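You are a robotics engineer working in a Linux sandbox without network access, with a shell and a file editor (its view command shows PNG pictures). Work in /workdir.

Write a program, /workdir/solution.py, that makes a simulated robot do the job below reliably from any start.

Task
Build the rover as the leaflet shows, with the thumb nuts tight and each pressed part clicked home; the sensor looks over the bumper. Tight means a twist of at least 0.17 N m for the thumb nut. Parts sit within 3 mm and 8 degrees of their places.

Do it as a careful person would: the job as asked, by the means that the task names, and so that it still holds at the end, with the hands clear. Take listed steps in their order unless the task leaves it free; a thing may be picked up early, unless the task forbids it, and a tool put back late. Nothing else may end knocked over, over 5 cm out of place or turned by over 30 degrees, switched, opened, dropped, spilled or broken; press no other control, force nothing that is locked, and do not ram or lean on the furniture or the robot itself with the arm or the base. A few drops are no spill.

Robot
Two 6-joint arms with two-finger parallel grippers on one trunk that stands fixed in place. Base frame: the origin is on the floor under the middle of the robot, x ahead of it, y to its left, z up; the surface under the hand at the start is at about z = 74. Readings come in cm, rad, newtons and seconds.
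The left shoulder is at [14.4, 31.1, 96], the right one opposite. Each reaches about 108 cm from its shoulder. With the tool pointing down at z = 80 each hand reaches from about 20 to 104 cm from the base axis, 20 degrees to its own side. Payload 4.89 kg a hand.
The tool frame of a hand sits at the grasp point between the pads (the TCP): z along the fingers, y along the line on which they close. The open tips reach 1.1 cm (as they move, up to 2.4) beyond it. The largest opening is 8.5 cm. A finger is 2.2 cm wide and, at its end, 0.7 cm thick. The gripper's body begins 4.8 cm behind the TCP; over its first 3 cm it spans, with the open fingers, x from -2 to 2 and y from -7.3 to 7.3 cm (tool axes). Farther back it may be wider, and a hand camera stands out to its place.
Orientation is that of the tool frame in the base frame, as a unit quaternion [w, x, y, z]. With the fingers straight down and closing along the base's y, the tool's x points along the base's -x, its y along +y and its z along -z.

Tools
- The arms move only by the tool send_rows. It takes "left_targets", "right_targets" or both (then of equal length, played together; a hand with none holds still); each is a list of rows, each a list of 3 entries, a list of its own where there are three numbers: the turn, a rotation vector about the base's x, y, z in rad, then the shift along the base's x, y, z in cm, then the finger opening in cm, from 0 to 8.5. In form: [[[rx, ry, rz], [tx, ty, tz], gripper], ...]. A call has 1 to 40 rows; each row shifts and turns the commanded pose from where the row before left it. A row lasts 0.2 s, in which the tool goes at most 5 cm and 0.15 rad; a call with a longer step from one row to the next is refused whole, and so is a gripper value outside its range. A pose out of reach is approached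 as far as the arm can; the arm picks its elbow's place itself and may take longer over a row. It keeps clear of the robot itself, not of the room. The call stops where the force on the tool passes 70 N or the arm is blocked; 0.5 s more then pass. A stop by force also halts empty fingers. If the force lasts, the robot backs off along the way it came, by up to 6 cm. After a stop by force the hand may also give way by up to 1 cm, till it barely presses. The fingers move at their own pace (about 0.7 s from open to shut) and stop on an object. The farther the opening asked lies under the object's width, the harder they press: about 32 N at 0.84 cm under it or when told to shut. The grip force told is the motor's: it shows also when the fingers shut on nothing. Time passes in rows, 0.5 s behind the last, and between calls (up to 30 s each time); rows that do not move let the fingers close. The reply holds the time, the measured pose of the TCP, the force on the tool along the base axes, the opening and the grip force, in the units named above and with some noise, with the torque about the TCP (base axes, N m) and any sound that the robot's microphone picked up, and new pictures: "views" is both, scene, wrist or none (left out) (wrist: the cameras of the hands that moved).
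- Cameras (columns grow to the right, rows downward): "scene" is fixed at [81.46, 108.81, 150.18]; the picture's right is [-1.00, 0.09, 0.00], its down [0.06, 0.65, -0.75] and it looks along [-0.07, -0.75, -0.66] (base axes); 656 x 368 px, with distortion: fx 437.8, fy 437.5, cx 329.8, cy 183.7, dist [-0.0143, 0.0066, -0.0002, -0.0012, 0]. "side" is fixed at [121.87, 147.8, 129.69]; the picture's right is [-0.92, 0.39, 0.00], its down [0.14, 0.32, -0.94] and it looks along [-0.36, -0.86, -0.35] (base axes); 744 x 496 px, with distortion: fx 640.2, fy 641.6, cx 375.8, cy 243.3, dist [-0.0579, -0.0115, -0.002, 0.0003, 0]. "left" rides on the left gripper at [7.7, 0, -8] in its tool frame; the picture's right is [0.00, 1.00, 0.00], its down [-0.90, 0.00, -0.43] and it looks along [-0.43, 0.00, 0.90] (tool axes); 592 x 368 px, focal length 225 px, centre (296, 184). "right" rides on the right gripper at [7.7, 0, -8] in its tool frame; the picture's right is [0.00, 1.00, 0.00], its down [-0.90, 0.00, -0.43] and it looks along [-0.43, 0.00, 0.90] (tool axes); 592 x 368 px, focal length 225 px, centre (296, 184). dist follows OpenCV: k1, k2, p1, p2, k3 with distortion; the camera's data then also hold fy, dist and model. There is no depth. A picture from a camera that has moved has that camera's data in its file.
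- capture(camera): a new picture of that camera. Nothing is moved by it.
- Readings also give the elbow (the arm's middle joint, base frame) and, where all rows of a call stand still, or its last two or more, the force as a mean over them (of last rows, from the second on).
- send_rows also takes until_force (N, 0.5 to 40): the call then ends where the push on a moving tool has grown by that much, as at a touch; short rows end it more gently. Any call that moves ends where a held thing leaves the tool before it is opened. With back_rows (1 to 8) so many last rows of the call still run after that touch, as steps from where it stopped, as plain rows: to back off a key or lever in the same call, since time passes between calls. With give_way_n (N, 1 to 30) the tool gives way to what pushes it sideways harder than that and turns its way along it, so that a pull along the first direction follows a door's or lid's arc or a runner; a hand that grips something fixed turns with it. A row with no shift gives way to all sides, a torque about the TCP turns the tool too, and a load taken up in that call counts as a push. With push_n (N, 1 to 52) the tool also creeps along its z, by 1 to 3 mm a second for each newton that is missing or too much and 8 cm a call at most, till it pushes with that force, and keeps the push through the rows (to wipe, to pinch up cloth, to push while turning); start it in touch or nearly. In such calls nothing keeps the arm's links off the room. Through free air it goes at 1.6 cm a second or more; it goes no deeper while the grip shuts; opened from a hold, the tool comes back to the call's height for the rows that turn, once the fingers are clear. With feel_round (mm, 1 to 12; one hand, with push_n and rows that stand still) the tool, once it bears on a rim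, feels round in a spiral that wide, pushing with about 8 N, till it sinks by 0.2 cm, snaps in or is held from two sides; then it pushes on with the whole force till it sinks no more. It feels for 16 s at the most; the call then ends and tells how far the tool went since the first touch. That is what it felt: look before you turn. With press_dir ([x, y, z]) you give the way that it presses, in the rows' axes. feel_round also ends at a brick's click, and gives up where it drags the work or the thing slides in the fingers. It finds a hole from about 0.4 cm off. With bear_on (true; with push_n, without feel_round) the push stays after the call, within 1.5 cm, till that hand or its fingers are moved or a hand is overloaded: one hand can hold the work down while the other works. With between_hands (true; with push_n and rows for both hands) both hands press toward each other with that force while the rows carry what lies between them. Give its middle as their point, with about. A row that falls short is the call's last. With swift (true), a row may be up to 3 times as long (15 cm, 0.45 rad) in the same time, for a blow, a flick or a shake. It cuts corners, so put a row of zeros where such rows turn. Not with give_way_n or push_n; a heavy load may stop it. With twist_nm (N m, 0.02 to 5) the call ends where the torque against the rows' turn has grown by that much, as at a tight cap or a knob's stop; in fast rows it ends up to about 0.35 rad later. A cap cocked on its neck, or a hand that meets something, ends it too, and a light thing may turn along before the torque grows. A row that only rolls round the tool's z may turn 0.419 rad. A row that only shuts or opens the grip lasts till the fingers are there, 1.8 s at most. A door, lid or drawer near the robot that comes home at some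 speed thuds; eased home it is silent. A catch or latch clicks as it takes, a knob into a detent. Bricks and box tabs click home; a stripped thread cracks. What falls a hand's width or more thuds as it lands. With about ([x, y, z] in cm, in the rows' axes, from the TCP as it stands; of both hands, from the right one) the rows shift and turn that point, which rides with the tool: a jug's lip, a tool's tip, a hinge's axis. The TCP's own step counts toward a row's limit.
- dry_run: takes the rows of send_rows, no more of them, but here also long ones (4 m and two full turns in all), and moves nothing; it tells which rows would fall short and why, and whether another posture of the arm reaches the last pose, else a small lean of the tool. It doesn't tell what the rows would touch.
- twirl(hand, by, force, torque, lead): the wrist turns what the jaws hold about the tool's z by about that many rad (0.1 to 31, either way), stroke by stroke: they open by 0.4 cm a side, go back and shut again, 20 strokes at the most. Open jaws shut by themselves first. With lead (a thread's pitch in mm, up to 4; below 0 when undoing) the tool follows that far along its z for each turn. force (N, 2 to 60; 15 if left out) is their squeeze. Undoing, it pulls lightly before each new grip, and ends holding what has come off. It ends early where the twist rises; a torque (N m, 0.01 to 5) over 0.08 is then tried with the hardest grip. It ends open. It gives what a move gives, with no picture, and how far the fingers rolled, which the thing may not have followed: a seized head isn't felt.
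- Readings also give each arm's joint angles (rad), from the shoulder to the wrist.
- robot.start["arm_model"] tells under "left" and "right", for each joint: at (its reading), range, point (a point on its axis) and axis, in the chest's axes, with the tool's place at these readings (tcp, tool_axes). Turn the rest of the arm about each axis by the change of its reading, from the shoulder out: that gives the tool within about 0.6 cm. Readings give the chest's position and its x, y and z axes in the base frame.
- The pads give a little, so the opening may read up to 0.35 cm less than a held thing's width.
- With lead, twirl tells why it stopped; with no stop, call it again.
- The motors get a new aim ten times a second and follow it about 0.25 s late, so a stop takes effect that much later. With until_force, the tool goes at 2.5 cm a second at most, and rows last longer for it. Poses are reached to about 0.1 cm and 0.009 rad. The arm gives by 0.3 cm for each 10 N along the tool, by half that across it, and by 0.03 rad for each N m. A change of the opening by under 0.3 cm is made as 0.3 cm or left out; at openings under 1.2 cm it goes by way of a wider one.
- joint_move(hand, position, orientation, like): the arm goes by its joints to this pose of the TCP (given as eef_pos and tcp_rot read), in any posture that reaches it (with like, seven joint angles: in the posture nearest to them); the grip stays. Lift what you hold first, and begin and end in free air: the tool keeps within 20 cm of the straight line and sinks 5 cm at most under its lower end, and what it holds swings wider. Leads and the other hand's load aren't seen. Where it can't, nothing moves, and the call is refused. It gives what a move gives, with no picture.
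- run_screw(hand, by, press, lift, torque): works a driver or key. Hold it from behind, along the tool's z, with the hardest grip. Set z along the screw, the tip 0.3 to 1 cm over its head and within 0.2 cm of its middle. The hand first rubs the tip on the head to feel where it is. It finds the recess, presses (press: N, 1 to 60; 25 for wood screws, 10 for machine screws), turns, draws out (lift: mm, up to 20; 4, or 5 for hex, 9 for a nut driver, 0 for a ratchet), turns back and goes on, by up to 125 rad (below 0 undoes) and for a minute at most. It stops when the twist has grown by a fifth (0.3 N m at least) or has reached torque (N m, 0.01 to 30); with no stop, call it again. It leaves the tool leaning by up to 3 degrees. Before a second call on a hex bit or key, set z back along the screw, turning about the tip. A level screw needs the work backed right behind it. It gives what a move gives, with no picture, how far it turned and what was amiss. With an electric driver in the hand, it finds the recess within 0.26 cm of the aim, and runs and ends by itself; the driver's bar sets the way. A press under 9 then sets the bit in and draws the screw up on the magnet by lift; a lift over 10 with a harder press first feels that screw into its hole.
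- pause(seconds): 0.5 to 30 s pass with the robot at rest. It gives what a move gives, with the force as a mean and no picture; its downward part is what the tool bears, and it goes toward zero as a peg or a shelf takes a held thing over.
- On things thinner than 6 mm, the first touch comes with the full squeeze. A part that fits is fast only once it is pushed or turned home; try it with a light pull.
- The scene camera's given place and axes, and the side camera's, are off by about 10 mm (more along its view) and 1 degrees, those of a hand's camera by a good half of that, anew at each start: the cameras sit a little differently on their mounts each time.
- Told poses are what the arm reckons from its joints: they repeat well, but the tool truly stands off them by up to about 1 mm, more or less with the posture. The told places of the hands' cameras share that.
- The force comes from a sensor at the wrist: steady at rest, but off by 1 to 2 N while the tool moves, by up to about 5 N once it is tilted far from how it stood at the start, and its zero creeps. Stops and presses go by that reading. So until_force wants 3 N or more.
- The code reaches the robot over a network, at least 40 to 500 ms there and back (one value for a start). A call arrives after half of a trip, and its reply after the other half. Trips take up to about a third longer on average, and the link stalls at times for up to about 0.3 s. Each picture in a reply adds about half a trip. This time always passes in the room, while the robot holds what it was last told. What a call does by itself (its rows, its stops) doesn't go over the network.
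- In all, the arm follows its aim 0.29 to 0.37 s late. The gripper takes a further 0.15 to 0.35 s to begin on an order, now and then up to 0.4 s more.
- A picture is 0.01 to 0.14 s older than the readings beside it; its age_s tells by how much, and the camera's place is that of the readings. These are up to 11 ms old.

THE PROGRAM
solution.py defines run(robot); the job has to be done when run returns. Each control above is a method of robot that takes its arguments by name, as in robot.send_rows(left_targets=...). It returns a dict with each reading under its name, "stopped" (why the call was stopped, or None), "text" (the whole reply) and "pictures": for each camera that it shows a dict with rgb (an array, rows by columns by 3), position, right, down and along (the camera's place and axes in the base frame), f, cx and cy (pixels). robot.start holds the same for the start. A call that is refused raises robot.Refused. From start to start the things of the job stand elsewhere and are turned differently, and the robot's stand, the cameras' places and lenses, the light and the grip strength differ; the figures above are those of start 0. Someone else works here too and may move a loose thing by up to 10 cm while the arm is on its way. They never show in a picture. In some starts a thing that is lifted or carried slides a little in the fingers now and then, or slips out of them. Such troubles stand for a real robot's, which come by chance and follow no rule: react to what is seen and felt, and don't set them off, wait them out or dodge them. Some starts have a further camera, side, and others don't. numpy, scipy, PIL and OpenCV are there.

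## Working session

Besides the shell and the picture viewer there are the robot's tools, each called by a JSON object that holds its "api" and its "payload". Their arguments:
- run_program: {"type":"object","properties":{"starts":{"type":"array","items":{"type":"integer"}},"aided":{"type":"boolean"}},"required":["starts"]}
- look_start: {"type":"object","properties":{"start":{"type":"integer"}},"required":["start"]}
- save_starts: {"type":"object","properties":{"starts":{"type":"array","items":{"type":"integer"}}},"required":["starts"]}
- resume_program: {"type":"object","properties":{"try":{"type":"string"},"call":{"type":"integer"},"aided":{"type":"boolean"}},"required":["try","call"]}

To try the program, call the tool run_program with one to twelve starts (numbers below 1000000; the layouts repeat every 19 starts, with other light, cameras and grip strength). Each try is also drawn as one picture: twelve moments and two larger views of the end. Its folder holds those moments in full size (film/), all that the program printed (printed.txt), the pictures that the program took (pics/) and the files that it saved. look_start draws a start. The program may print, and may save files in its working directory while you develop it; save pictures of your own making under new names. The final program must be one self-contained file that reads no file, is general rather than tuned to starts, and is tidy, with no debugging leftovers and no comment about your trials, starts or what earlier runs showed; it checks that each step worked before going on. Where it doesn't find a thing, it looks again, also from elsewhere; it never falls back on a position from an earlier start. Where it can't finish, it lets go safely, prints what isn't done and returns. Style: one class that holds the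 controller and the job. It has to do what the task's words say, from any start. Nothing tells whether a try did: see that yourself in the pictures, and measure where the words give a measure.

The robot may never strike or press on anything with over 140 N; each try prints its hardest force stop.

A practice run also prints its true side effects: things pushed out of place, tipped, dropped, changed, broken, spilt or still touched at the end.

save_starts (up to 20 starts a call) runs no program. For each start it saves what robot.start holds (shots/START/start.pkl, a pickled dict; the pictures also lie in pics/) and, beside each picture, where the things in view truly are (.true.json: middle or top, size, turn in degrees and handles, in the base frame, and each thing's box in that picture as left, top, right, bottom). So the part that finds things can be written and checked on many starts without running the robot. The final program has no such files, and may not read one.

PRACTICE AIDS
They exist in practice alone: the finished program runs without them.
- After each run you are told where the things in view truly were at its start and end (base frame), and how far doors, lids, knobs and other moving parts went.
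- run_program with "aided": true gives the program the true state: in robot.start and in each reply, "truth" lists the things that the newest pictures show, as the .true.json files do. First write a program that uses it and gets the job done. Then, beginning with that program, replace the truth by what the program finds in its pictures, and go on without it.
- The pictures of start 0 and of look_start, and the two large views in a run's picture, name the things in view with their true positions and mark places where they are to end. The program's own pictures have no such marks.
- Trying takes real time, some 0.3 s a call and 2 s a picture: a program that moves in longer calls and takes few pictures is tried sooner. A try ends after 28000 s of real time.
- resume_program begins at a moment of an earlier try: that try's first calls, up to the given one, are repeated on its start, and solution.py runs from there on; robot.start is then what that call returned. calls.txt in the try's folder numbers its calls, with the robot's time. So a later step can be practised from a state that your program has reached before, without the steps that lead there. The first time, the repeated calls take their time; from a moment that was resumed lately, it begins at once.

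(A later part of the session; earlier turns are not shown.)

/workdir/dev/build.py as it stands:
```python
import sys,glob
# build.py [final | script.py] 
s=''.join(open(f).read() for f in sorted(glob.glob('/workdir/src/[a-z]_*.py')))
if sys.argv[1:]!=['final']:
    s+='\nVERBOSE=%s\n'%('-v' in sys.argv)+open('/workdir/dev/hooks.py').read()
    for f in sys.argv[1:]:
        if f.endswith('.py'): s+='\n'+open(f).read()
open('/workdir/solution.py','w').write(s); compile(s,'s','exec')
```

```bash
cd /workdir && cat src/c_vision.py
```

```text
# ------------------------------------------------------------------------------------ pictures

LENS = frame((7.7, 0, -8))
LENS[:3, :3] = np.array([[0, 1, 0], [-0.9018, 0, -0.4322], [-0.4322, 0, 0.9018]]).T
TABLE_RGB = np.array([115, 152, 195])
# Ranges of hue (degrees), saturation and brightness for the colours; overexposed pixels have a brightness of their own.
ANY_HUE, GLARE = (0, 360), (1.15, 9)
COLOUR_RANGES = (
    (BLUE, (198, 228), (0.27, 0.8), (0.27, 9)), (BLUE, (150, 228), (0.08, 0.8), GLARE),
    (BLACK, ANY_HUE, (-1, 9), (-1, 0.35)),
    (GREY, ANY_HUE, (-1, 0.23), (0.33, 1.15)), (GREY, ANY_HUE, (-1, 0.1), GLARE), (GREY, (0, 80), (-1, 0.28), GLARE),
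    (YELLOW, (40, 70), (0.4, 9), (0.3, 9)), (YELLOW, (42, 75), (0.15, 9), GLARE),
    (ORANGE, (6, 38), (0.38, 9), (0.25, 9)), (ORANGE, (12, 46), (0.16, 9), GLARE),
    (ORANGE, (350, 390), (0.3, 9), (0.13, 0.55)),
    (WOOD, (25, 52), (0.18, 0.78), (0.22, 9)), (WOOD, (28, 85), (0.07, 0.45), GLARE),
    (BRASS, (35, 110), (0.2, 9), (0.18, 9)), (BRASS, ANY_HUE, (-1, 0.25), (0.93, 9)),
    (RED, (342, 368), (0.28, 9), (0.18, 9)), (GREEN, (120, 169), (0.27, 9), (0.17, 9)),
    (TEAL, (169, 198), (0.45, 9), (0.17, 9)), (PURPLE, (243, 285), (0.24, 9), (0.22, 9)))


def tints_of(rgb, glare):
    """For each pixel and colour, how well they agree, from 0 to 255."""
    def band(offset, limits, softness):
        return np.uint8(255 * np.clip(0.5 + (np.ptp(limits) / 2 - abs(offset)) / softness, 0, 1))

    level = np.arange(256) / 255
    hue, saturation, value = cv2.split(cv2.cvtColor(np.uint8(np.minimum(rgb / 1.3, 255)), cv2.COLOR_RGB2HSV_FULL))
    value = np.where(glare, np.uint8(255), np.minimum(value, 200))
    tints = np.zeros((BRASS + 1,) + hue.shape, np.uint8)
    for colour, hues, saturations, values in COLOUR_RANGES:
        tints[colour] = np.maximum(tints[colour], np.minimum.reduce([
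            cv2.LUT(hue, band(wrap(360 * level - np.mean(hues), 360) * (hues != ANY_HUE), hues, 8)),
            cv2.LUT(saturation, band(level - np.mean(saturations), saturations, 0.12)),
            cv2.LUT(value, band(1.3 * level - np.mean(values), values, 0.14))]))
    tints[BLUE] = np.maximum(tints[BLUE], glare * tints[GREY] // 2)
    return tints


def balanced(rgb, glare):
    """The picture scaled so that the table top has its usual colour, and so that glaring white stays white."""
    hue, saturation, value = cv2.split(cv2.cvtColor(rgb, cv2.COLOR_RGB2HSV))
    table = (hue > 92) & (hue < 118) & (saturation > 50) & (value > 70)
    gain = np.ones(3)
    if (table & ~glare).sum() > 500:
        gain = TABLE_RGB / np.median(rgb[table & ~glare], axis=0)
        gain *= TABLE_RGB[0] / np.median(gain[0] * rgb[table, 0])
    return np.float32(np.where(rgb.min(2, keepdims=True) > 248, 255 * gain.max(), rgb * gain))


def make_view(picture, mount, gap):
    """A hand camera's picture; mount corrects its told frame."""
    told = frame(picture['position'])
    axes = np.array([picture['right'], picture['down'], picture['along']], float).T
    told[:3, :3] = Rotation.from_matrix(axes).as_matrix()
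    glare = picture['rgb'].max(2) > 248
    rgb = balanced(np.ascontiguousarray(picture['rgb']), glare)
    tool = told @ inverse(LENS)
    return Record(told=told, tool=tool, pose=told @ mount, focal=float(picture['f']), size=np.array(rgb.shape[1::-1]),
                  centre=np.array([picture['cx'], picture['cy']]) - 0.5, rgb=rgb, tints=tints_of(rgb, glare),
                  opponent=rgb @ np.array([[.3, .5, -.17], [.59, -.42, -.33], [.11, -.08, .5]], np.float32),
                  fingers=Record(kind='fingers', shape=finger_shape(round(gap, 1)), pose=tool))


def project(view, points):
    seen = apply(inverse(view.pose), points)
    return seen[..., :2] / np.maximum(seen[..., 2:], 0.1) * view.focal + view.centre


def rays_of(view, pixels):
    rays = np.c_[(pixels - view.centre) / view.focal, np.ones(len(pixels))]
    return (rays / np.linalg.norm(rays, axis=1, keepdims=True)) @ view.pose[:3, :3].T


def at_height(view, pixels, z):
    rays, eye = rays_of(view, pixels), view.pose[:3, 3]
    return eye + rays * (z - eye[2]) / np.minimum(rays[:, 2:], -1e-3)


def within(view, pixels, margin):
    return ((pixels > margin) & (pixels < view.size - 1 - margin)).all(-1)


def trace(view, pixels, things):
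    """What the rays of the pixels meet first: its distance, index, solid, colour and normal."""
    rays, eye, n = rays_of(view, pixels), view.pose[:3, 3], len(pixels)
    met = Record(depth=np.full(n, np.inf), index=np.full(n, -1), solid=np.full(n, -1),
                 colour=np.full(n, BLUE), normal=np.zeros((n, 3)))
    for k, thing in enumerate(things):
        shape, axes = thing.shape, thing.pose[:3, :3]
        toward = apply(thing.pose, shape.middle) - eye
        near = np.flatnonzero(toward @ toward - (rays @ toward) ** 2 < shape.radius ** 2)
        if len(near):
            depth, solid, plane = cast(shape, (eye - thing.pose[:3, 3]) @ axes, rays[near] @ axes)
            hit = depth < met.depth[near]
            near, solid = near[hit], solid[hit]
            met.depth[near], met.index[near], met.solid[near] = depth[hit], k, solid
            met.colour[near], met.normal[near] = shape.colours[solid], shape.planes[plane[hit], :3] @ axes.T
    return met


def tint(view, colours, pixels):
    """How well (0 to 1) the pixels agree with the colours."""
    u, v = np.moveaxis(np.clip(np.rint(pixels), 0, view.size - 1).astype(int), -1, 0)
    return view.tints[colours, v, u] / 255


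# ------------------------------------------------------------------------------------ fitting by edges

def expected_edges(view, thing, others):
    """Points on the edges of the thing that the view should show, with their normals."""
    shape = thing.shape
    eye = apply(inverse(thing.pose), view.pose[:3, 3])
    facing = (shape.planes[:, :3] @ eye > shape.planes[:, 3])[shape.faces]
    rim = facing[:, 0] != facing[:, 1]
    edge = np.flatnonzero(rim | (facing.all(1) & shape.sharp))
    ends = project(view, apply(thing.pose, shape.ends[edge]))
    length = np.linalg.norm(ends[:, 1] - ends[:, 0], axis=1) + 1e-6
    run = np.cumsum(np.minimum(length, 700))
    marks = np.arange(0, run[-1], 2.5)
    k = np.searchsorted(run, marks)
    edge, share = edge[k], (run[k] - marks) / np.minimum(length[k], 700)
    points = apply(thing.pose, shape.ends[edge, 1] + share[:, None] * (shape.ends[edge, 0] - shape.ends[edge, 1]))
    pixels = project(view, points)
    normal = (ends[k, 1] - ends[k, 0])[:, ::-1] * [1, -1] / length[k, None]
    middle = project(view, apply(thing.pose, shape.middles[shape.owner[edge]]))
    normal *= np.where(((pixels - middle) * normal).sum(1) < 0, -1, 1)[:, None]
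    things = [thing, view.fingers] + [other for other in others if other is not thing]
    inner, outer = (trace(view, pixels + 0.6 * s * normal, things) for s in SIDES)
    inner_own, outer_own = ((met.index == 0) & (met.solid == shape.owner[edge]) for met in (inner, outer))
    behind = outer.depth > np.linalg.norm(points - view.pose[:3, 3], axis=1) - 0.15
    alike = inner.colour == outer.colour
    keep = (within(view, pixels, 4) & inner_own & np.where(rim[edge], behind, outer_own)
            & ~(alike & ((inner.normal * outer.normal).sum(1) > 0.6)))
    return Record(view=view, points=points[keep], pixels=pixels[keep], normal=normal[keep],
                  inner=inner.colour[keep], outer=outer.colour[keep], trust=np.where(alike[keep], 0.35, 1.0))


def search_edges(edges, reach):
    """Rate each half pixel along the normals as the place of the edge."""
    steps = np.arange(-reach - 2, reach + 2.1, 0.5)
    normal = edges.normal[:, None]
    line = edges.pixels[:, None] + steps[:, None] * normal
    profile = sum(cv2.remap(edges.view.opponent, (line + k * normal[..., ::-1] * [1, -1]).astype(np.float32), None,
                            cv2.INTER_LINEAR, borderMode=cv2.BORDER_REPLICATE) for k in (-1, 0, 1)) / 6
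    step = np.linalg.norm(profile[:, 3:-1] + profile[:, 4:] - profile[:, 1:-3] - profile[:, :-4], axis=2)
    before, here, after = step[:, :-2], step[:, 1:-1], step[:, 2:]
    peak = (here > before) & (here >= after)
    strongest = cv2.dilate(here, np.ones((1, 11), np.uint8))
    line = line[:, 3:-3]
    colours = ((0.25 + 0.75 * tint(edges.view, edges.inner[:, None], line - 2 * normal))
               * (0.5 + 0.5 * tint(edges.view, edges.outer[:, None], line + 2 * normal)))
    edges.place = steps[3:-3] + peak * 0.25 * (after - before) / np.maximum(2 * here - before - after, 1e-3)
    edges.score = peak * colours * here ** 2 / (here ** 2 + 12 ** 2) * (here / (strongest + 1e-3)) ** 0.7


def edge_gradient(edges, origin):
    """Shift of the points along their normals for a step of the frame origin and of the camera."""
    view = edges.view
    seen = apply(inverse(view.pose), edges.points)
    slant = (edges.normal * seen[:, :2]).sum(1) / seen[:, 2]
    by_camera = np.c_[edges.normal, -slant] * view.focal / seen[:, 2:]
    by_thing = by_camera @ view.pose[:3, :3].T @ origin[:3, :3]
    return np.c_[by_thing, np.cross(apply(inverse(origin), edges.points), by_thing),
                 -by_camera, -np.cross(seen, by_camera)]


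def gather_edges(thing, views, others, origin, blur):
    """The edge candidates of a thing in all views, or None where it doesn't show."""
    found = [expected_edges(view, thing, others) for view in views if in_sight(view, thing)]
    found = [edges for edges in found if len(edges.points)]
    if not found:
        return None
    for edges in found:
        search_edges(edges, max(2, round(2.5 * blur)))
        edges.gradient = edge_gradient(edges, origin)
    return Record(**{name: np.concatenate([getattr(edges, name) for edges in found])
                     for name in ('place', 'score', 'trust', 'gradient')})


def fit(things, views, others, freedom, blurs=(3, 1.5, 0.8), axes=None, calibrate=False):
    """Move the things till their edges lie on those in the views, and note each one's support.

    freedom tells how far they may be off along and about the axes (the base's if left out),
    blurs how far in pixels in each round. With calibrate the camera's mount is fitted too.
    """
    origins = [frame(apply(thing.pose, thing.shape.middle)) if axes is None else axes for thing in things]
    stiffness = (np.r_[np.tile(freedom, len(things)), calibrate * np.repeat([0.7, 0.02], 3)] + 1e-6) ** -2
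    total = np.zeros(len(stiffness))
    for blur in blurs:
        gathered = [gather_edges(thing, views, others, origin, blur) for thing, origin in zip(things, origins)]
        step = np.zeros(len(stiffness))
        for _ in range(5):
            matrix, pull = np.diag(stiffness), -stiffness * (total + step)
            for k, (thing, edges) in enumerate(zip(things, gathered)):
                thing.support = thing.evidence = 0.0
                if edges is not None:
                    own = np.r_[6 * k:6 * k + 6, -6:0]
                    gaps = edges.place - (edges.gradient @ step[own])[:, None]
                    weights = edges.score * np.exp(-0.5 * (gaps / blur) ** 2)
                    best = np.arange(len(gaps)), weights.argmax(1)
                    weighted = edges.gradient.T * (weights[best] * edges.trust)
                    matrix[np.ix_(own, own)] += weighted @ edges.gradient
                    pull[own] += weighted @ gaps[best]
                    thing.support = np.average(weights[best], weights=edges.trust)
                    thing.evidence = max((weights[best] - SEEN) @ edges.trust, 0)
            step += np.linalg.solve(matrix, pull)
        total += step
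        steps = [frame(*twist) for twist in step.reshape(-1, 2, 3)]
        for k, thing in enumerate(things):
            thing.pose = origins[k] @ steps[k] @ inverse(origins[k]) @ thing.pose
            origins[k] = origins[k] @ steps[k]
        for view in views if calibrate else ():
            view.pose = view.pose @ steps[-1]


# ------------------------------------------------------------------------------------ finding by colours

# For each kind: its most telling colour, and that colour's height and area.
SIGNS = {
    'chassis': (BLACK, 2.0, 45), 'deck': (PURPLE, 2.0, 170), 'full rack': (WOOD, 0.6, 60), 'bumper': (RED, 1.5, 30),
    'battery': (GREEN, 1.5, 18), 'controller': (GREY, 1.5, 22), 'sensor': (TEAL, 1.8, 10), 'motor': (YELLOW, 1.5, 7),
    'beacon': (ORANGE, 2.3, 5), 'clip': (ORANGE, 2.5, 10), 'antenna': (BLACK, 3.5, 4), 'nut': (BRASS, 0.9, 5),
    'spacer': (GREY, 2.0, 5), 'wheel': (BLACK, 2.8, 16)}
ON_TABLE = np.array([1, 1, 0, 0, 0, 0.3])
ANYHOW = np.array([1, 1, 1, 0.3, 0.3, 0.3])
# The likeness by which a thing is found beyond doubt, is taken if nothing better turns up, and is worth a closer look.
LIKELY, POSSIBLE, FAINT = 0.52, 0.3, 0.2
# The least support by which a thing is still seen.
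SEEN = 0.2


def pixel_box(view, thing, margin=0):
    pixels = project(view, apply(thing.pose, thing.shape.corners))
    return (np.clip(pixels.min(0) - margin, 0, view.size - 1).astype(int),
            np.clip(pixels.max(0) + margin, 0, view.size - 1).astype(int))


def in_sight(view, thing):
    low, high = pixel_box(view, thing)
    return (high > low).all() and apply(inverse(view.pose) @ thing.pose, thing.shape.middle)[2] > 2


def covered(view, things):
    """Mask of the pixels that these things take up, with a small margin."""
    mask = np.zeros(view.size[::-1], np.uint8)
    for thing in things:
        for rings in thing.shape.rings:
            points = apply(thing.pose, rings.reshape(-1, 3))
            ahead = apply(inverse(view.pose), points)[:, 2] > 0.5
            if ahead.sum() > 2:
                cv2.fillConvexPoly(mask, cv2.convexHull(np.int32(project(view, points[ahead]))), 1)
    return cv2.dilate(mask, np.ones((5, 5), np.uint8)) > 0


def template(view, thing):
    """Points on the thing as the view should show it, with colour and weight, and points around it."""
    corners = project(view, apply(thing.pose, thing.shape.corners))
    step = max(1.0, np.sqrt(np.prod(np.ptp(corners, axis=0))) / 26)
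    low, high = corners.min(0) - 3 * step, corners.max(0) + 3 * step
    grid = np.stack(np.meshgrid(*[np.arange(a, b, max(step, (b - a) / 80)) for a, b in zip(low, high)]), -1)
    pixels = grid.reshape(-1, 2)
    met = trace(view, pixels, [thing])
    inside = met.index == 0
    mask = np.uint8(inside.reshape(grid.shape[:2]))
    around = (cv2.dilate(mask, np.ones((5, 5), np.uint8)) > cv2.dilate(mask, cv2.getStructuringElement(
        cv2.MORPH_CROSS, (3, 3)))).ravel()
    depth = np.where(inside, met.depth, np.median(met.depth[inside]) if inside.any() else 1)
    points = view.pose[:3, 3] + rays_of(view, pixels) * depth[:, None]
    colours = met.colour[inside]
    weights = np.bincount(colours)[colours] ** -0.5
    return Record(points=points[inside], colours=colours, weights=weights / max(weights.sum(), 1e-6),
                  around=points[around])


def showing(view, hidden, pixels):
    u, v = np.moveaxis(np.clip(pixels, 0, view.size - 1).astype(int), -1, 0)
    return within(view, pixels, 0) & ~hidden[v, u]


def likeness(view, hidden, pattern, shifts):
    """How much each shift of a template looks like it (at best 1), and the share of it that shows."""
    inside, around = (project(view, points + shifts[:, None]) for points in (pattern.points, pattern.around))
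    weights, free = showing(view, hidden, inside) * pattern.weights, showing(view, hidden, around)
    agreement = (tint(view, pattern.colours, inside) * weights).sum(1) + 0.45 * (1 - weights.sum(1))
    clutter = np.where(free, 1 - tint(view, BLUE, around), 0.3).sum(1) / max(len(pattern.around), 1)
    return agreement - 0.6 * clutter, weights.sum(1)


def on_table(view, hidden, place, radius):
    """Whether enough table top shows around the place."""
    ring = [[*place[:2], TABLE_HEIGHT] + radius * along(a) for a in np.arange(16) * TURN / 16]
    pixels = project(view, ring)
    shown = showing(view, hidden, pixels)
    return tint(view, BLUE, pixels[shown]).sum() > 0.4 * max(shown.sum(), 4)


def square(reach, steps):
    return np.array(list(product(*[np.linspace(-reach, reach, steps)] * 2, [0])))


def colour_patches(view, hidden, colour, height, area):
    """Where, at a height, lie the patches of a colour that could cover about this area (cm2)."""
    mask = np.uint8((cv2.blur(view.tints[colour], (3, 3)) > 140) & ~hidden)
    _, _, stats, middles = cv2.connectedComponentsWithStats(mask)
    places = at_height(view, middles[1:], TABLE_HEIGHT + height)
    away = np.linalg.norm(places - view.pose[:3, 3], axis=1)
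    share = stats[1:, cv2.CC_STAT_AREA] * (away / view.focal) ** 2 / area
    return places[(away < 65) & (share > 0.15) & (share < 12)]


def likeliest(things, count=None):
    return sorted(things, key=lambda thing: -thing.likeness)[:count]


def best_match(views, masks, guesses, shifts):
    """Give each guess the shift by which it looks most like the views; gives the likeliest of them."""
    for thing in guesses:
        scores = np.mean([likeness(view, hidden, template(view, thing), shifts)[0]
                          for view, hidden in zip(views, masks)], axis=0)
        thing.pose, thing.likeness = shifted(thing.pose, shifts[scores.argmax()]), scores.max()
    return likeliest(guesses)[0]


def spun(thing, angles):
    """Copies of the thing, turned by these angles about the upright line through its centre."""
    return [placed(thing, upright(*centre_of(thing), a) @ frame(-centre_of(thing)) @ thing.pose) for a in angles]


def rate(thing, views, masks):
    """The thing's likeness over all views, the nearer ones counting more."""
    shifts = square(0.25, 3)
    total = weights = 0.0
    for view, hidden in zip(views, masks):
        if in_sight(view, thing):
            scores, shown = likeness(view, hidden, template(view, thing), shifts)
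            weight = (shown[4] * 30 / distance(view.pose, thing.pose)) ** 2
            total, weights = total + weight * scores.max(), weights + weight
    return total / (weights + 0.03)


def match_near(view, hidden, kind, place, known):
    """The best fits of a thing that stands near the place: one for each way round."""
    shape, period = SHAPES[kind], YAW_PERIODS[kind]
    foot = TABLE_HEIGHT + {'deck': DECK_RISER, 'wheel': shape.corners[-1, 2]}.get(kind, 0)
    guess = make_thing(kind, frame([*(place - shape.middle)[:2], foot]))
    guesses = spun(guess, np.arange(0, max(period, 0.1), TURN / 20))
    rough = best_match([view], [hidden], guesses, square(0.55 * shape.radius, 7))
    for half_turn in np.arange(0, max(period, 0.1), np.pi) if rough.likeness > 0.25 else ():
        guesses = spun(rough, half_turn + (np.linspace(-0.16, 0.16, 5) if period else np.zeros(1)))
        thing = make_thing(kind, best_match([view], [hidden], guesses, square(0.15 * shape.radius, 7)).pose)
        fit([thing], [view], known, ON_TABLE)
        yield thing


def find(kind, views, known):
    """Upright things of a kind that the views show beside the known ones, the likeliest first."""
    radius, found = SHAPES[kind].radius, []
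    masks = [covered(view, known + [view.fingers]) for view in views]
    for view, hidden in zip(views, masks):
        for place in colour_patches(view, hidden, *SIGNS[kind]):
            settled = any(np.linalg.norm(place - centre_of(f)) < 0.7 * radius and f.likeness > 0.65 for f in found)
            if settled or not on_table(view, hidden, place, radius + 1):
                continue
            for thing in match_near(view, hidden, kind, place, known):
                fit([thing], views, known, ON_TABLE)
                thing.likeness = 0.6 * rate(thing, views, masks) + 0.5 * thing.support
                found.append(thing)
    kept = []
    for thing in likeliest(found):
        if all(np.linalg.norm(centre_of(other) - centre_of(thing)) > max(0.8 * radius, 1.5) for other in kept):
            kept.append(thing)
    return kept


def find_leaflet(views, known, near):
    """The leaflet, facing the robot: paper above a straight foot with table before and beside it."""
    widths, heights = np.linspace(-19.5, 19.5, 9), (2, 5, 8)
    face = [(x, 0.55 * z, z) for x, z in product(widths, heights)]
    table = [(x, -1.5, 0) for x in widths] + [(22.5 * s, 0.55 * z, z) for s, z in product(SIDES, heights)]
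    colours = np.repeat([GREY, BLUE], [len(face), len(table)])
    weights = np.repeat([1, 2], [len(face), len(table)])
    masks = [covered(view, known + [view.fingers]) for view in views]
    pose = upright(*near[:2], TABLE_HEIGHT, heading(near) - TURN / 4)
    for shifts, angles in ((square(40, 41), np.linspace(-1.5, 1.5, 25)), (square(3, 9), np.linspace(-0.15, 0.15, 9))):
        scores = np.zeros((len(angles), len(shifts)))
        for (k, angle), (view, hidden) in product(enumerate(angles), zip(views, masks)):
            pixels = project(view, apply(pose @ frame(turn=angle * Z), face + table) + shifts[:, None])
            scores[k] += ((tint(view, colours, pixels) - 0.6) * showing(view, hidden, pixels)) @ weights
        k, n = np.unravel_index(scores.argmax(), scores.shape)
        pose = shifted(pose @ frame(turn=angles[k] * Z), shifts[n])
    leaflet = make_thing('leaflet', pose)
    fit([leaflet], views, known, 2 * ON_TABLE, (8, 4, 2))
    return leaflet


# ------------------------------------------------------------------------------------ finding strays

def rendered(view, things, step):
    """What the fingers (index 0) and the things put into each block of step x step pixels."""
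    grid = np.stack(np.meshgrid(*[np.arange(0, size, step) + (step - 1) / 2 for size in view.size]), -1)
    met = trace(view, grid.reshape(-1, 2), [view.fingers] + things)
    return Record(pixels=grid, **{name: getattr(met, name).reshape(grid.shape[:2])
                                  for name in ('depth', 'index', 'colour')})


def vanished(view, things):
    """The parts in whose places the view shows bare table instead of their telling colour."""
    met = rendered(view, things, 3)
    bare = tint(view, BLUE, met.pixels)
    for k, thing in enumerate(things):
        if thing.kind in SIGNS and within(view, project(view, centre_of(thing)), 10):
            own = np.uint8((met.index == k + 1) & (met.colour == SIGNS[thing.kind][0]))
            core = cv2.erode(own, np.ones((3, 3), np.uint8)) > 0
            if core.sum() > 6 and bare[core].mean() > 0.55:
                yield thing


def against(view, known):
    """The view with the known things counted as table top and their distances noted, blind at fingers and leaflet."""
    met = rendered(view, known, 2)
    blind = np.isin(met.index, [0] + [k + 1 for k, thing in enumerate(known) if thing.kind == 'leaflet'])
    depth, colours, blind = (cv2.resize(np.float32(layer), view.size, interpolation=cv2.INTER_NEAREST)
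                             for layer in (np.minimum(met.depth, 999), met.colour, blind))
    depth[cv2.dilate(blind, np.ones((9, 9), np.uint8)) > 0] = 0
    tints = view.tints.copy()
    for colour in range(len(tints)):
        expected = cv2.dilate(np.uint8(colours == colour), np.ones((7, 7), np.uint8))
        tints[BLUE] = np.maximum(tints[BLUE], view.tints[colour] * expected)
    tints[:, depth == 0] = 0
    return Record(**{**vars(view), 'tints': tints, 'depth': depth})


def background(view, radius):
    """Mask of what is neither table top nor a patch on it narrower than a disc of this radius in pixels."""
    bare = np.pad(cv2.blur(view.tints[BLUE], (5, 5)) > 128, radius)
    wide = cv2.distanceTransform(np.uint8(~bare), cv2.DIST_L2, 3) > radius
    return cv2.distanceTransform(np.uint8(~wide), cv2.DIST_L2, 3)[radius:-radius, radius:-radius] < radius + 2


def stray_places(kind, views, near):
    """The likeliest points at which the views agree on a patch of this kind's colour that nothing explains."""
    colour, _, area = SIGNS[kind]
    points = (square(18, 61)[:, None] + np.outer(np.arange(0.7, 9, 0.5), Z)).reshape(-1, 3) + [*near[:2], TABLE_HEIGHT]
    votes = []
    for view in views:
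        scale = view.focal / np.linalg.norm(view.pose[:3, 3] - near)
        stray = np.minimum(view.tints[colour], 255 - view.tints[BLUE])
        stray[background(view, int((SHAPES[kind].radius + 1) * scale))] = 0
        stray = cv2.GaussianBlur(np.float32(stray), (0, 0), 0.35 * np.sqrt(area) * scale)
        pixels = project(view, points)
        u, v = np.clip(np.rint(pixels), 0, view.size - 1).astype(int).T
        votes.append(stray[v, u] * within(view, pixels, 0))
    votes = np.sort(votes, axis=0)
    score = (votes.sum(0) - 0.6 * votes[-1]) * (votes[-2] > 20)
    for _ in range(3):
        if score.any():
            place = points[score.argmax()]
            score[np.linalg.norm((points - place) * [1, 1, 0.4], axis=1) < SHAPES[kind].radius + 1] = 0
            yield place


def lying_at(kind, place, views, masks):
    """For each way up that the part may lie, its two likeliest headings, with its telling colour at the place."""
    shape = SHAPES[kind]
    heart = np.average(shape.middles, axis=0, weights=(shape.colours == SIGNS[kind][0]) * shape.radii ** 2)
    spins = np.arange(4 if YAW_PERIODS[kind] else 1) * TURN / 4
    for tilt, spin in [(0, 0), (np.pi, 0), *product(np.radians([45, 90, 135]), spins)]:
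        lying = frame(turn=tilt * X) @ frame(turn=spin * Z) @ frame(-heart)
        guesses = [make_thing(kind, upright(*place, yaw) @ lying) for yaw in np.arange(20) * TURN / 20]
        shifts = square(min(0.5 * shape.radius, 1.6), 5)
        best_match(views, masks, guesses, np.vstack([shifts, shifts - above_table(guesses[0]) * Z]))
        yield from likeliest(guesses, 2)


def settle(thing, views, known):
    """Fit a thing that may lie anyhow, and make it level or grounded where it nearly is."""
    fit([thing], views, known, ANYHOW, (6, 3, 1.5, 0.8))
    thing.pose = righted(thing.kind, thing.pose, Z)
    if np.linalg.norm(thing.pose[:2, 2]) * thing.shape.radius < 0.5:
        thing.pose = levelled(thing)
    if above_table(thing) < 0.3:
        thing.pose = grounded(thing)
    fit([thing], views, known, ON_TABLE, (1.5, 0.8))


def find_stray(kind, views, known, near):
    """The likeliest pose near a point of a part that may have toppled or lie on something; or None."""
    def masks_at(point):
        return [view.depth < np.linalg.norm(view.pose[:3, 3] - point) - 0.3 * SHAPES[kind].radius for view in plain]

    def assess(guesses):
        for thing in guesses:
            settle(thing, views, known)
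            looks = rate(thing, plain, masks_at(centre_of(thing)))
            floats = above_table(thing) > 0.3 and room_around(thing, cloud, 1) > 0.6
            thing.likeness = 0.6 * looks + 0.5 * thing.support - 0.2 * floats
        return guesses

    plain = [against(view, known) for view in views]
    cloud = cloud_of([thing for thing in known if thing.kind != 'leaflet'])
    found = assess(find(kind, views, known)[:2])
    for place in stray_places(kind, plain, near):
        found = likeliest(found + assess(likeliest(lying_at(kind, place, plain, masks_at(place)), 12)))
        if found[0].likeness > LIKELY:
            break
    # Of poses that look much alike, the one that explains the most edges is the better.
    most = max([1.0] + [thing.evidence for thing in found])
    return max((thing for thing in found if thing.likeness > FAINT), default=None,
               key=lambda thing: thing.likeness + 0.3 * thing.evidence / most)
```

```bash
cd /workdir && cat /tmp/raw.py; sed -n '/== 01_motor/,/#90 /p' runs/028_start17/log.txt | cut -c1-200 | head -70
```

```text
import pickle,sys,glob,cv2,numpy as np
ims=[]
for a in sys.argv[1:]:
    r,n=a.split(':'); p=pickle.load(open(glob.glob(f'/workdir/runs/{r}/s{int(n):04d}.pkl')[0],'rb'))
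    ims.append(cv2.putText(np.ascontiguousarray(cv2.imdecode(p['jpg'],1)[...,::-1]),a,(4,14),0,.5,(0,255,255),1))
while len(ims)%2: ims.append(ims[0]*0)
cv2.imwrite('/tmp/a.png',np.vstack([np.hstack(ims[i:i+2]) for i in range(0,len(ims),2)]))
== 01_motor after call 54 cpu 30 wall 214
 pick motor at [102.25  40.49  74.  ] up1.00 w2.4 lean10 spare0.8 roll-0.2
  #55 t117.8 send_ l n1 [0.   0.   1.26]  -> [90.78, 29.4, 84.98] F[-0.4 -0.5 -0.4] M[ 0.06 -0.04 -0.02] g3.72/0.2  
  #56 t119.6 send_ l n4 [ 8.85 10.57  0.  ]  -> [99.61, 39.99, 84.95] F[ 0.  -1.3  0.3] M[ 0.16 -0.02  0.01] g3.72/0.3  
  #57 t120.8 send_ l n1 [ 1.18 -0.03 -3.57]  -> [100.8, 39.92, 81.45] F[-0.7 -1.6  0.8] M[ 0.19 -0.08  0.01] g3.72/0.0  
  #58 look
 shows motor True sup0.51 d [-0.05 -0.05 -0.  ] r[-0.   0.  -0.1]
  #59 t122.4 send_ l n1 [ 0.19  0.12 -0.98]  -> [100.96, 40.05, 80.46] F[-0.7 -1.1  0.9] M[ 0.11 -0.09  0.01] g3.72/0.0  
  #60 t125.1 send_ l n8 [ 0.57  0.21 -3.45] {'until_force': 8} -> [101.57, 40.25, 77.01] F[-0.6 -1.8  0.5] M[ 0.23 -0.07  0.01] g3.72/0.1  
  #61 t127.1 send_ l n1 [0. 0. 0.]  -> [101.57, 40.26, 76.96] F[-0.9 -1.3  0.6] M[ 0.19 -0.09  0.  ] g2.4/34.6  
  #62 t128.7 send_ l n3 [0. 0. 3.]  -> [101.56, 40.25, 79.93] F[-0.6 -1.3 -0.5] M[ 0.16 -0.07 -0.02] g2.4/35.2  
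  #63 look
 load motor d [-0.1   0.02  0.01] r[ 0.  0. -0.] true[ 0.04  0.08 -0.05] 
  #64 t132.1 send_ l n6 [-13.53   3.19  -1.05]  -> [88.0, 43.53, 78.96] F[-0.5 -1.  -0.4] M[ 0.13 -0.05 -0.01] g2.4/34.8  
  #65 look
 load motor d [-0.01 -0.03  0.01] r[-0.   0.1 -0.6] true[-0.    0.12  0.02] 
  #66 t133.9 send_ l n1 [-0.01  0.03 -1.19]  -> [88.03, 43.53, 77.76] F[ 0.3 -1.3  0. ] M[0.18 0.08 0.01] g2.4/34.8  
  #67 t137.1 send_ l n10 [ 0.  0. -1.] {'until_force': 3.5} -> [88.03, 43.51, 76.95] F[ 0.  -1.1  1.6] M[0.12 0.01 0.01] g2.4/34.8  STOP : the force on the tool changed by as much as was asked; the 
  #68 t139.1 send_ l n1 [0. 0. 0.]  -> [88.03, 43.51, 76.95] F[-0.4 -1.3  0.8] M[ 0.16 -0.03  0.  ] g3.12/0.2  
  #69 t140.8 send_ l n4 [-0.77 -0.02  4.43]  -> [87.3, 43.5, 81.38] F[-0.5 -0.8  0.1] M[ 0.09 -0.06 -0.03] g3.12/0.0  
 SETDOWN motor [88.94 43.5  75.2 ] lost False lean 10
 pick motor at [88.91 43.5  74.  ] up1.00 w2.4 lean0 spare10.1 roll0.2
  #70 t142.8 send_ l n2 [1.21 0.01 0.73]  -> [88.48, 43.51, 82.12] F[-0.8 -0.5 -0.1] M[ 0.07 -0.1  -0.02] g3.72/0.0  
  #71 look
 shows motor True sup0.55 d [ 0.08  0.01 -0.  ] r[-0.   0.  -0.6]
  #72 t144.6 send_ l n1 [-0.08 -0.   -1.  ]  -> [88.37, 43.52, 81.16] F[ 0.2 -0.8  1.2] M[ 0.11  0.03 -0.01] g3.72/0.1  
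  #73 t147.1 send_ l n7 [ 0.   0.  -3.5] {'until_force': 8} -> [88.38, 43.5, 77.66] F[ 0.4 -1.  -0.2] M[0.14 0.08 0.  ] g3.72/0.1  
  #74 t148.8 send_ l n1 [0. 0. 0.]  -> [88.38, 43.5, 77.68] F[ 0.5 -1.1 -0.1] M[0.12 0.08 0.  ] g2.4/34.8  
  #75 t150.3 send_ l n3 [0. 0. 3.]  -> [88.39, 43.51, 80.66] F[ 0.9 -0.4 -1.2] M[ 0.05  0.15 -0.01] g2.4/35.3  
  #76 t152.2 send_ l n4 [0.   0.   8.38]  -> [88.35, 43.51, 89.03] F[ 0.3 -0.8 -0.9] M[ 0.11  0.07 -0.02] g2.4/35.0  
  #77 t153.9 send_ l n7 [ -6.27 -15.81   0.  ]  -> [84.8, 34.51, 89.08] F[ 0.1 -1.   0.3] M[ 0.14  0.04 -0.03] g1.2/0.0  STOP  the held thing left the tool; the commanded pose is now the 
 PRINT Setback: the motor slipped out of the fingers.
  #78 t155.5 send_ l n1 [0. 0. 0.]  -> [84.81, 34.49, 89.08] F[ 0.  -1.2  0.7] M[ 0.18  0.   -0.01] g1.8/0.0 {'heard': 'thud, thud'} 
  #79 t158.5 send_ l n6 [ 0.01 -0.02  5.  ] {'until_force': 15} -> [84.78, 34.5, 94.07] F[ 0.3 -0.4  0. ] M[0.06 0.06 0.  ] g1.8/0.2  
  #80 t160.7 send_ l n1 [0. 0. 0.]  -> [84.78, 34.5, 94.07] F[ 0.3 -0.8 -0.1] M[ 0.11  0.06 -0.01] g8.53/0.0  
  #81 t162.2 send_ l n2 [ 2.01 -5.96 -1.18]  -> [86.77, 28.48, 92.86] F[ 0.1 -0.4  0. ] M[ 0.05  0.03 -0.02] g8.53/0.1  
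  #82 look
 track True sup0.77 d [-0.02  0.01  0.  ] r[-0.  -0.  -0.1] 
 LOST motor [85.26 34.58 85.4 ]
  #83 t165.9 send_ l n9 [-1.47  5.7  -2.  ]  -> [85.32, 34.24, 90.9] F[ 0.  -1.3  0.8] M[ 0.19  0.   -0.01] g8.53/0.2  
  #84 look
  #85 t169.2 send_ l n9 [0.29 0.32 0.  ]  -> [85.59, 34.59, 90.89] F[ 0.1 -1.3  0.7] M[0.18 0.   0.  ] g8.53/0.2  
  #86 look
  #87 t172.6 send_ l n9 [-0.23  0.37  0.  ]  -> [85.32, 34.87, 90.87] F[ 0.2 -0.9  0.4] M[ 0.12  0.03 -0.01] g8.53/0.0  
  #88 look
 STRAY motor near [85.28 34.58 75.  ] views3 [80.36 47.1  75.2 ] up1.00 low-0.00 like0.61
  #89 t182.0 send_ l n7 [-4.63 11.4  -1.9 ]  -> [80.7, 46.32, 89.0] F[-0.4  0.   0.2] M[-0.01 -0.04 -0.02] g8.53/0.1  
  #90 t183.2 send_ l n1 [ 0.    0.   -4.32]  -> [80.75, 46.3, 84.74] F[ 0.1  0.1 -0.6] M[0.01 0.05 0.01] g8.53/0.0  
```

```bash
cd /workdir && cp -r src src_bak5 && python3 dev/build.py && wc -l solution.py
```

```text
1902 solution.py
```

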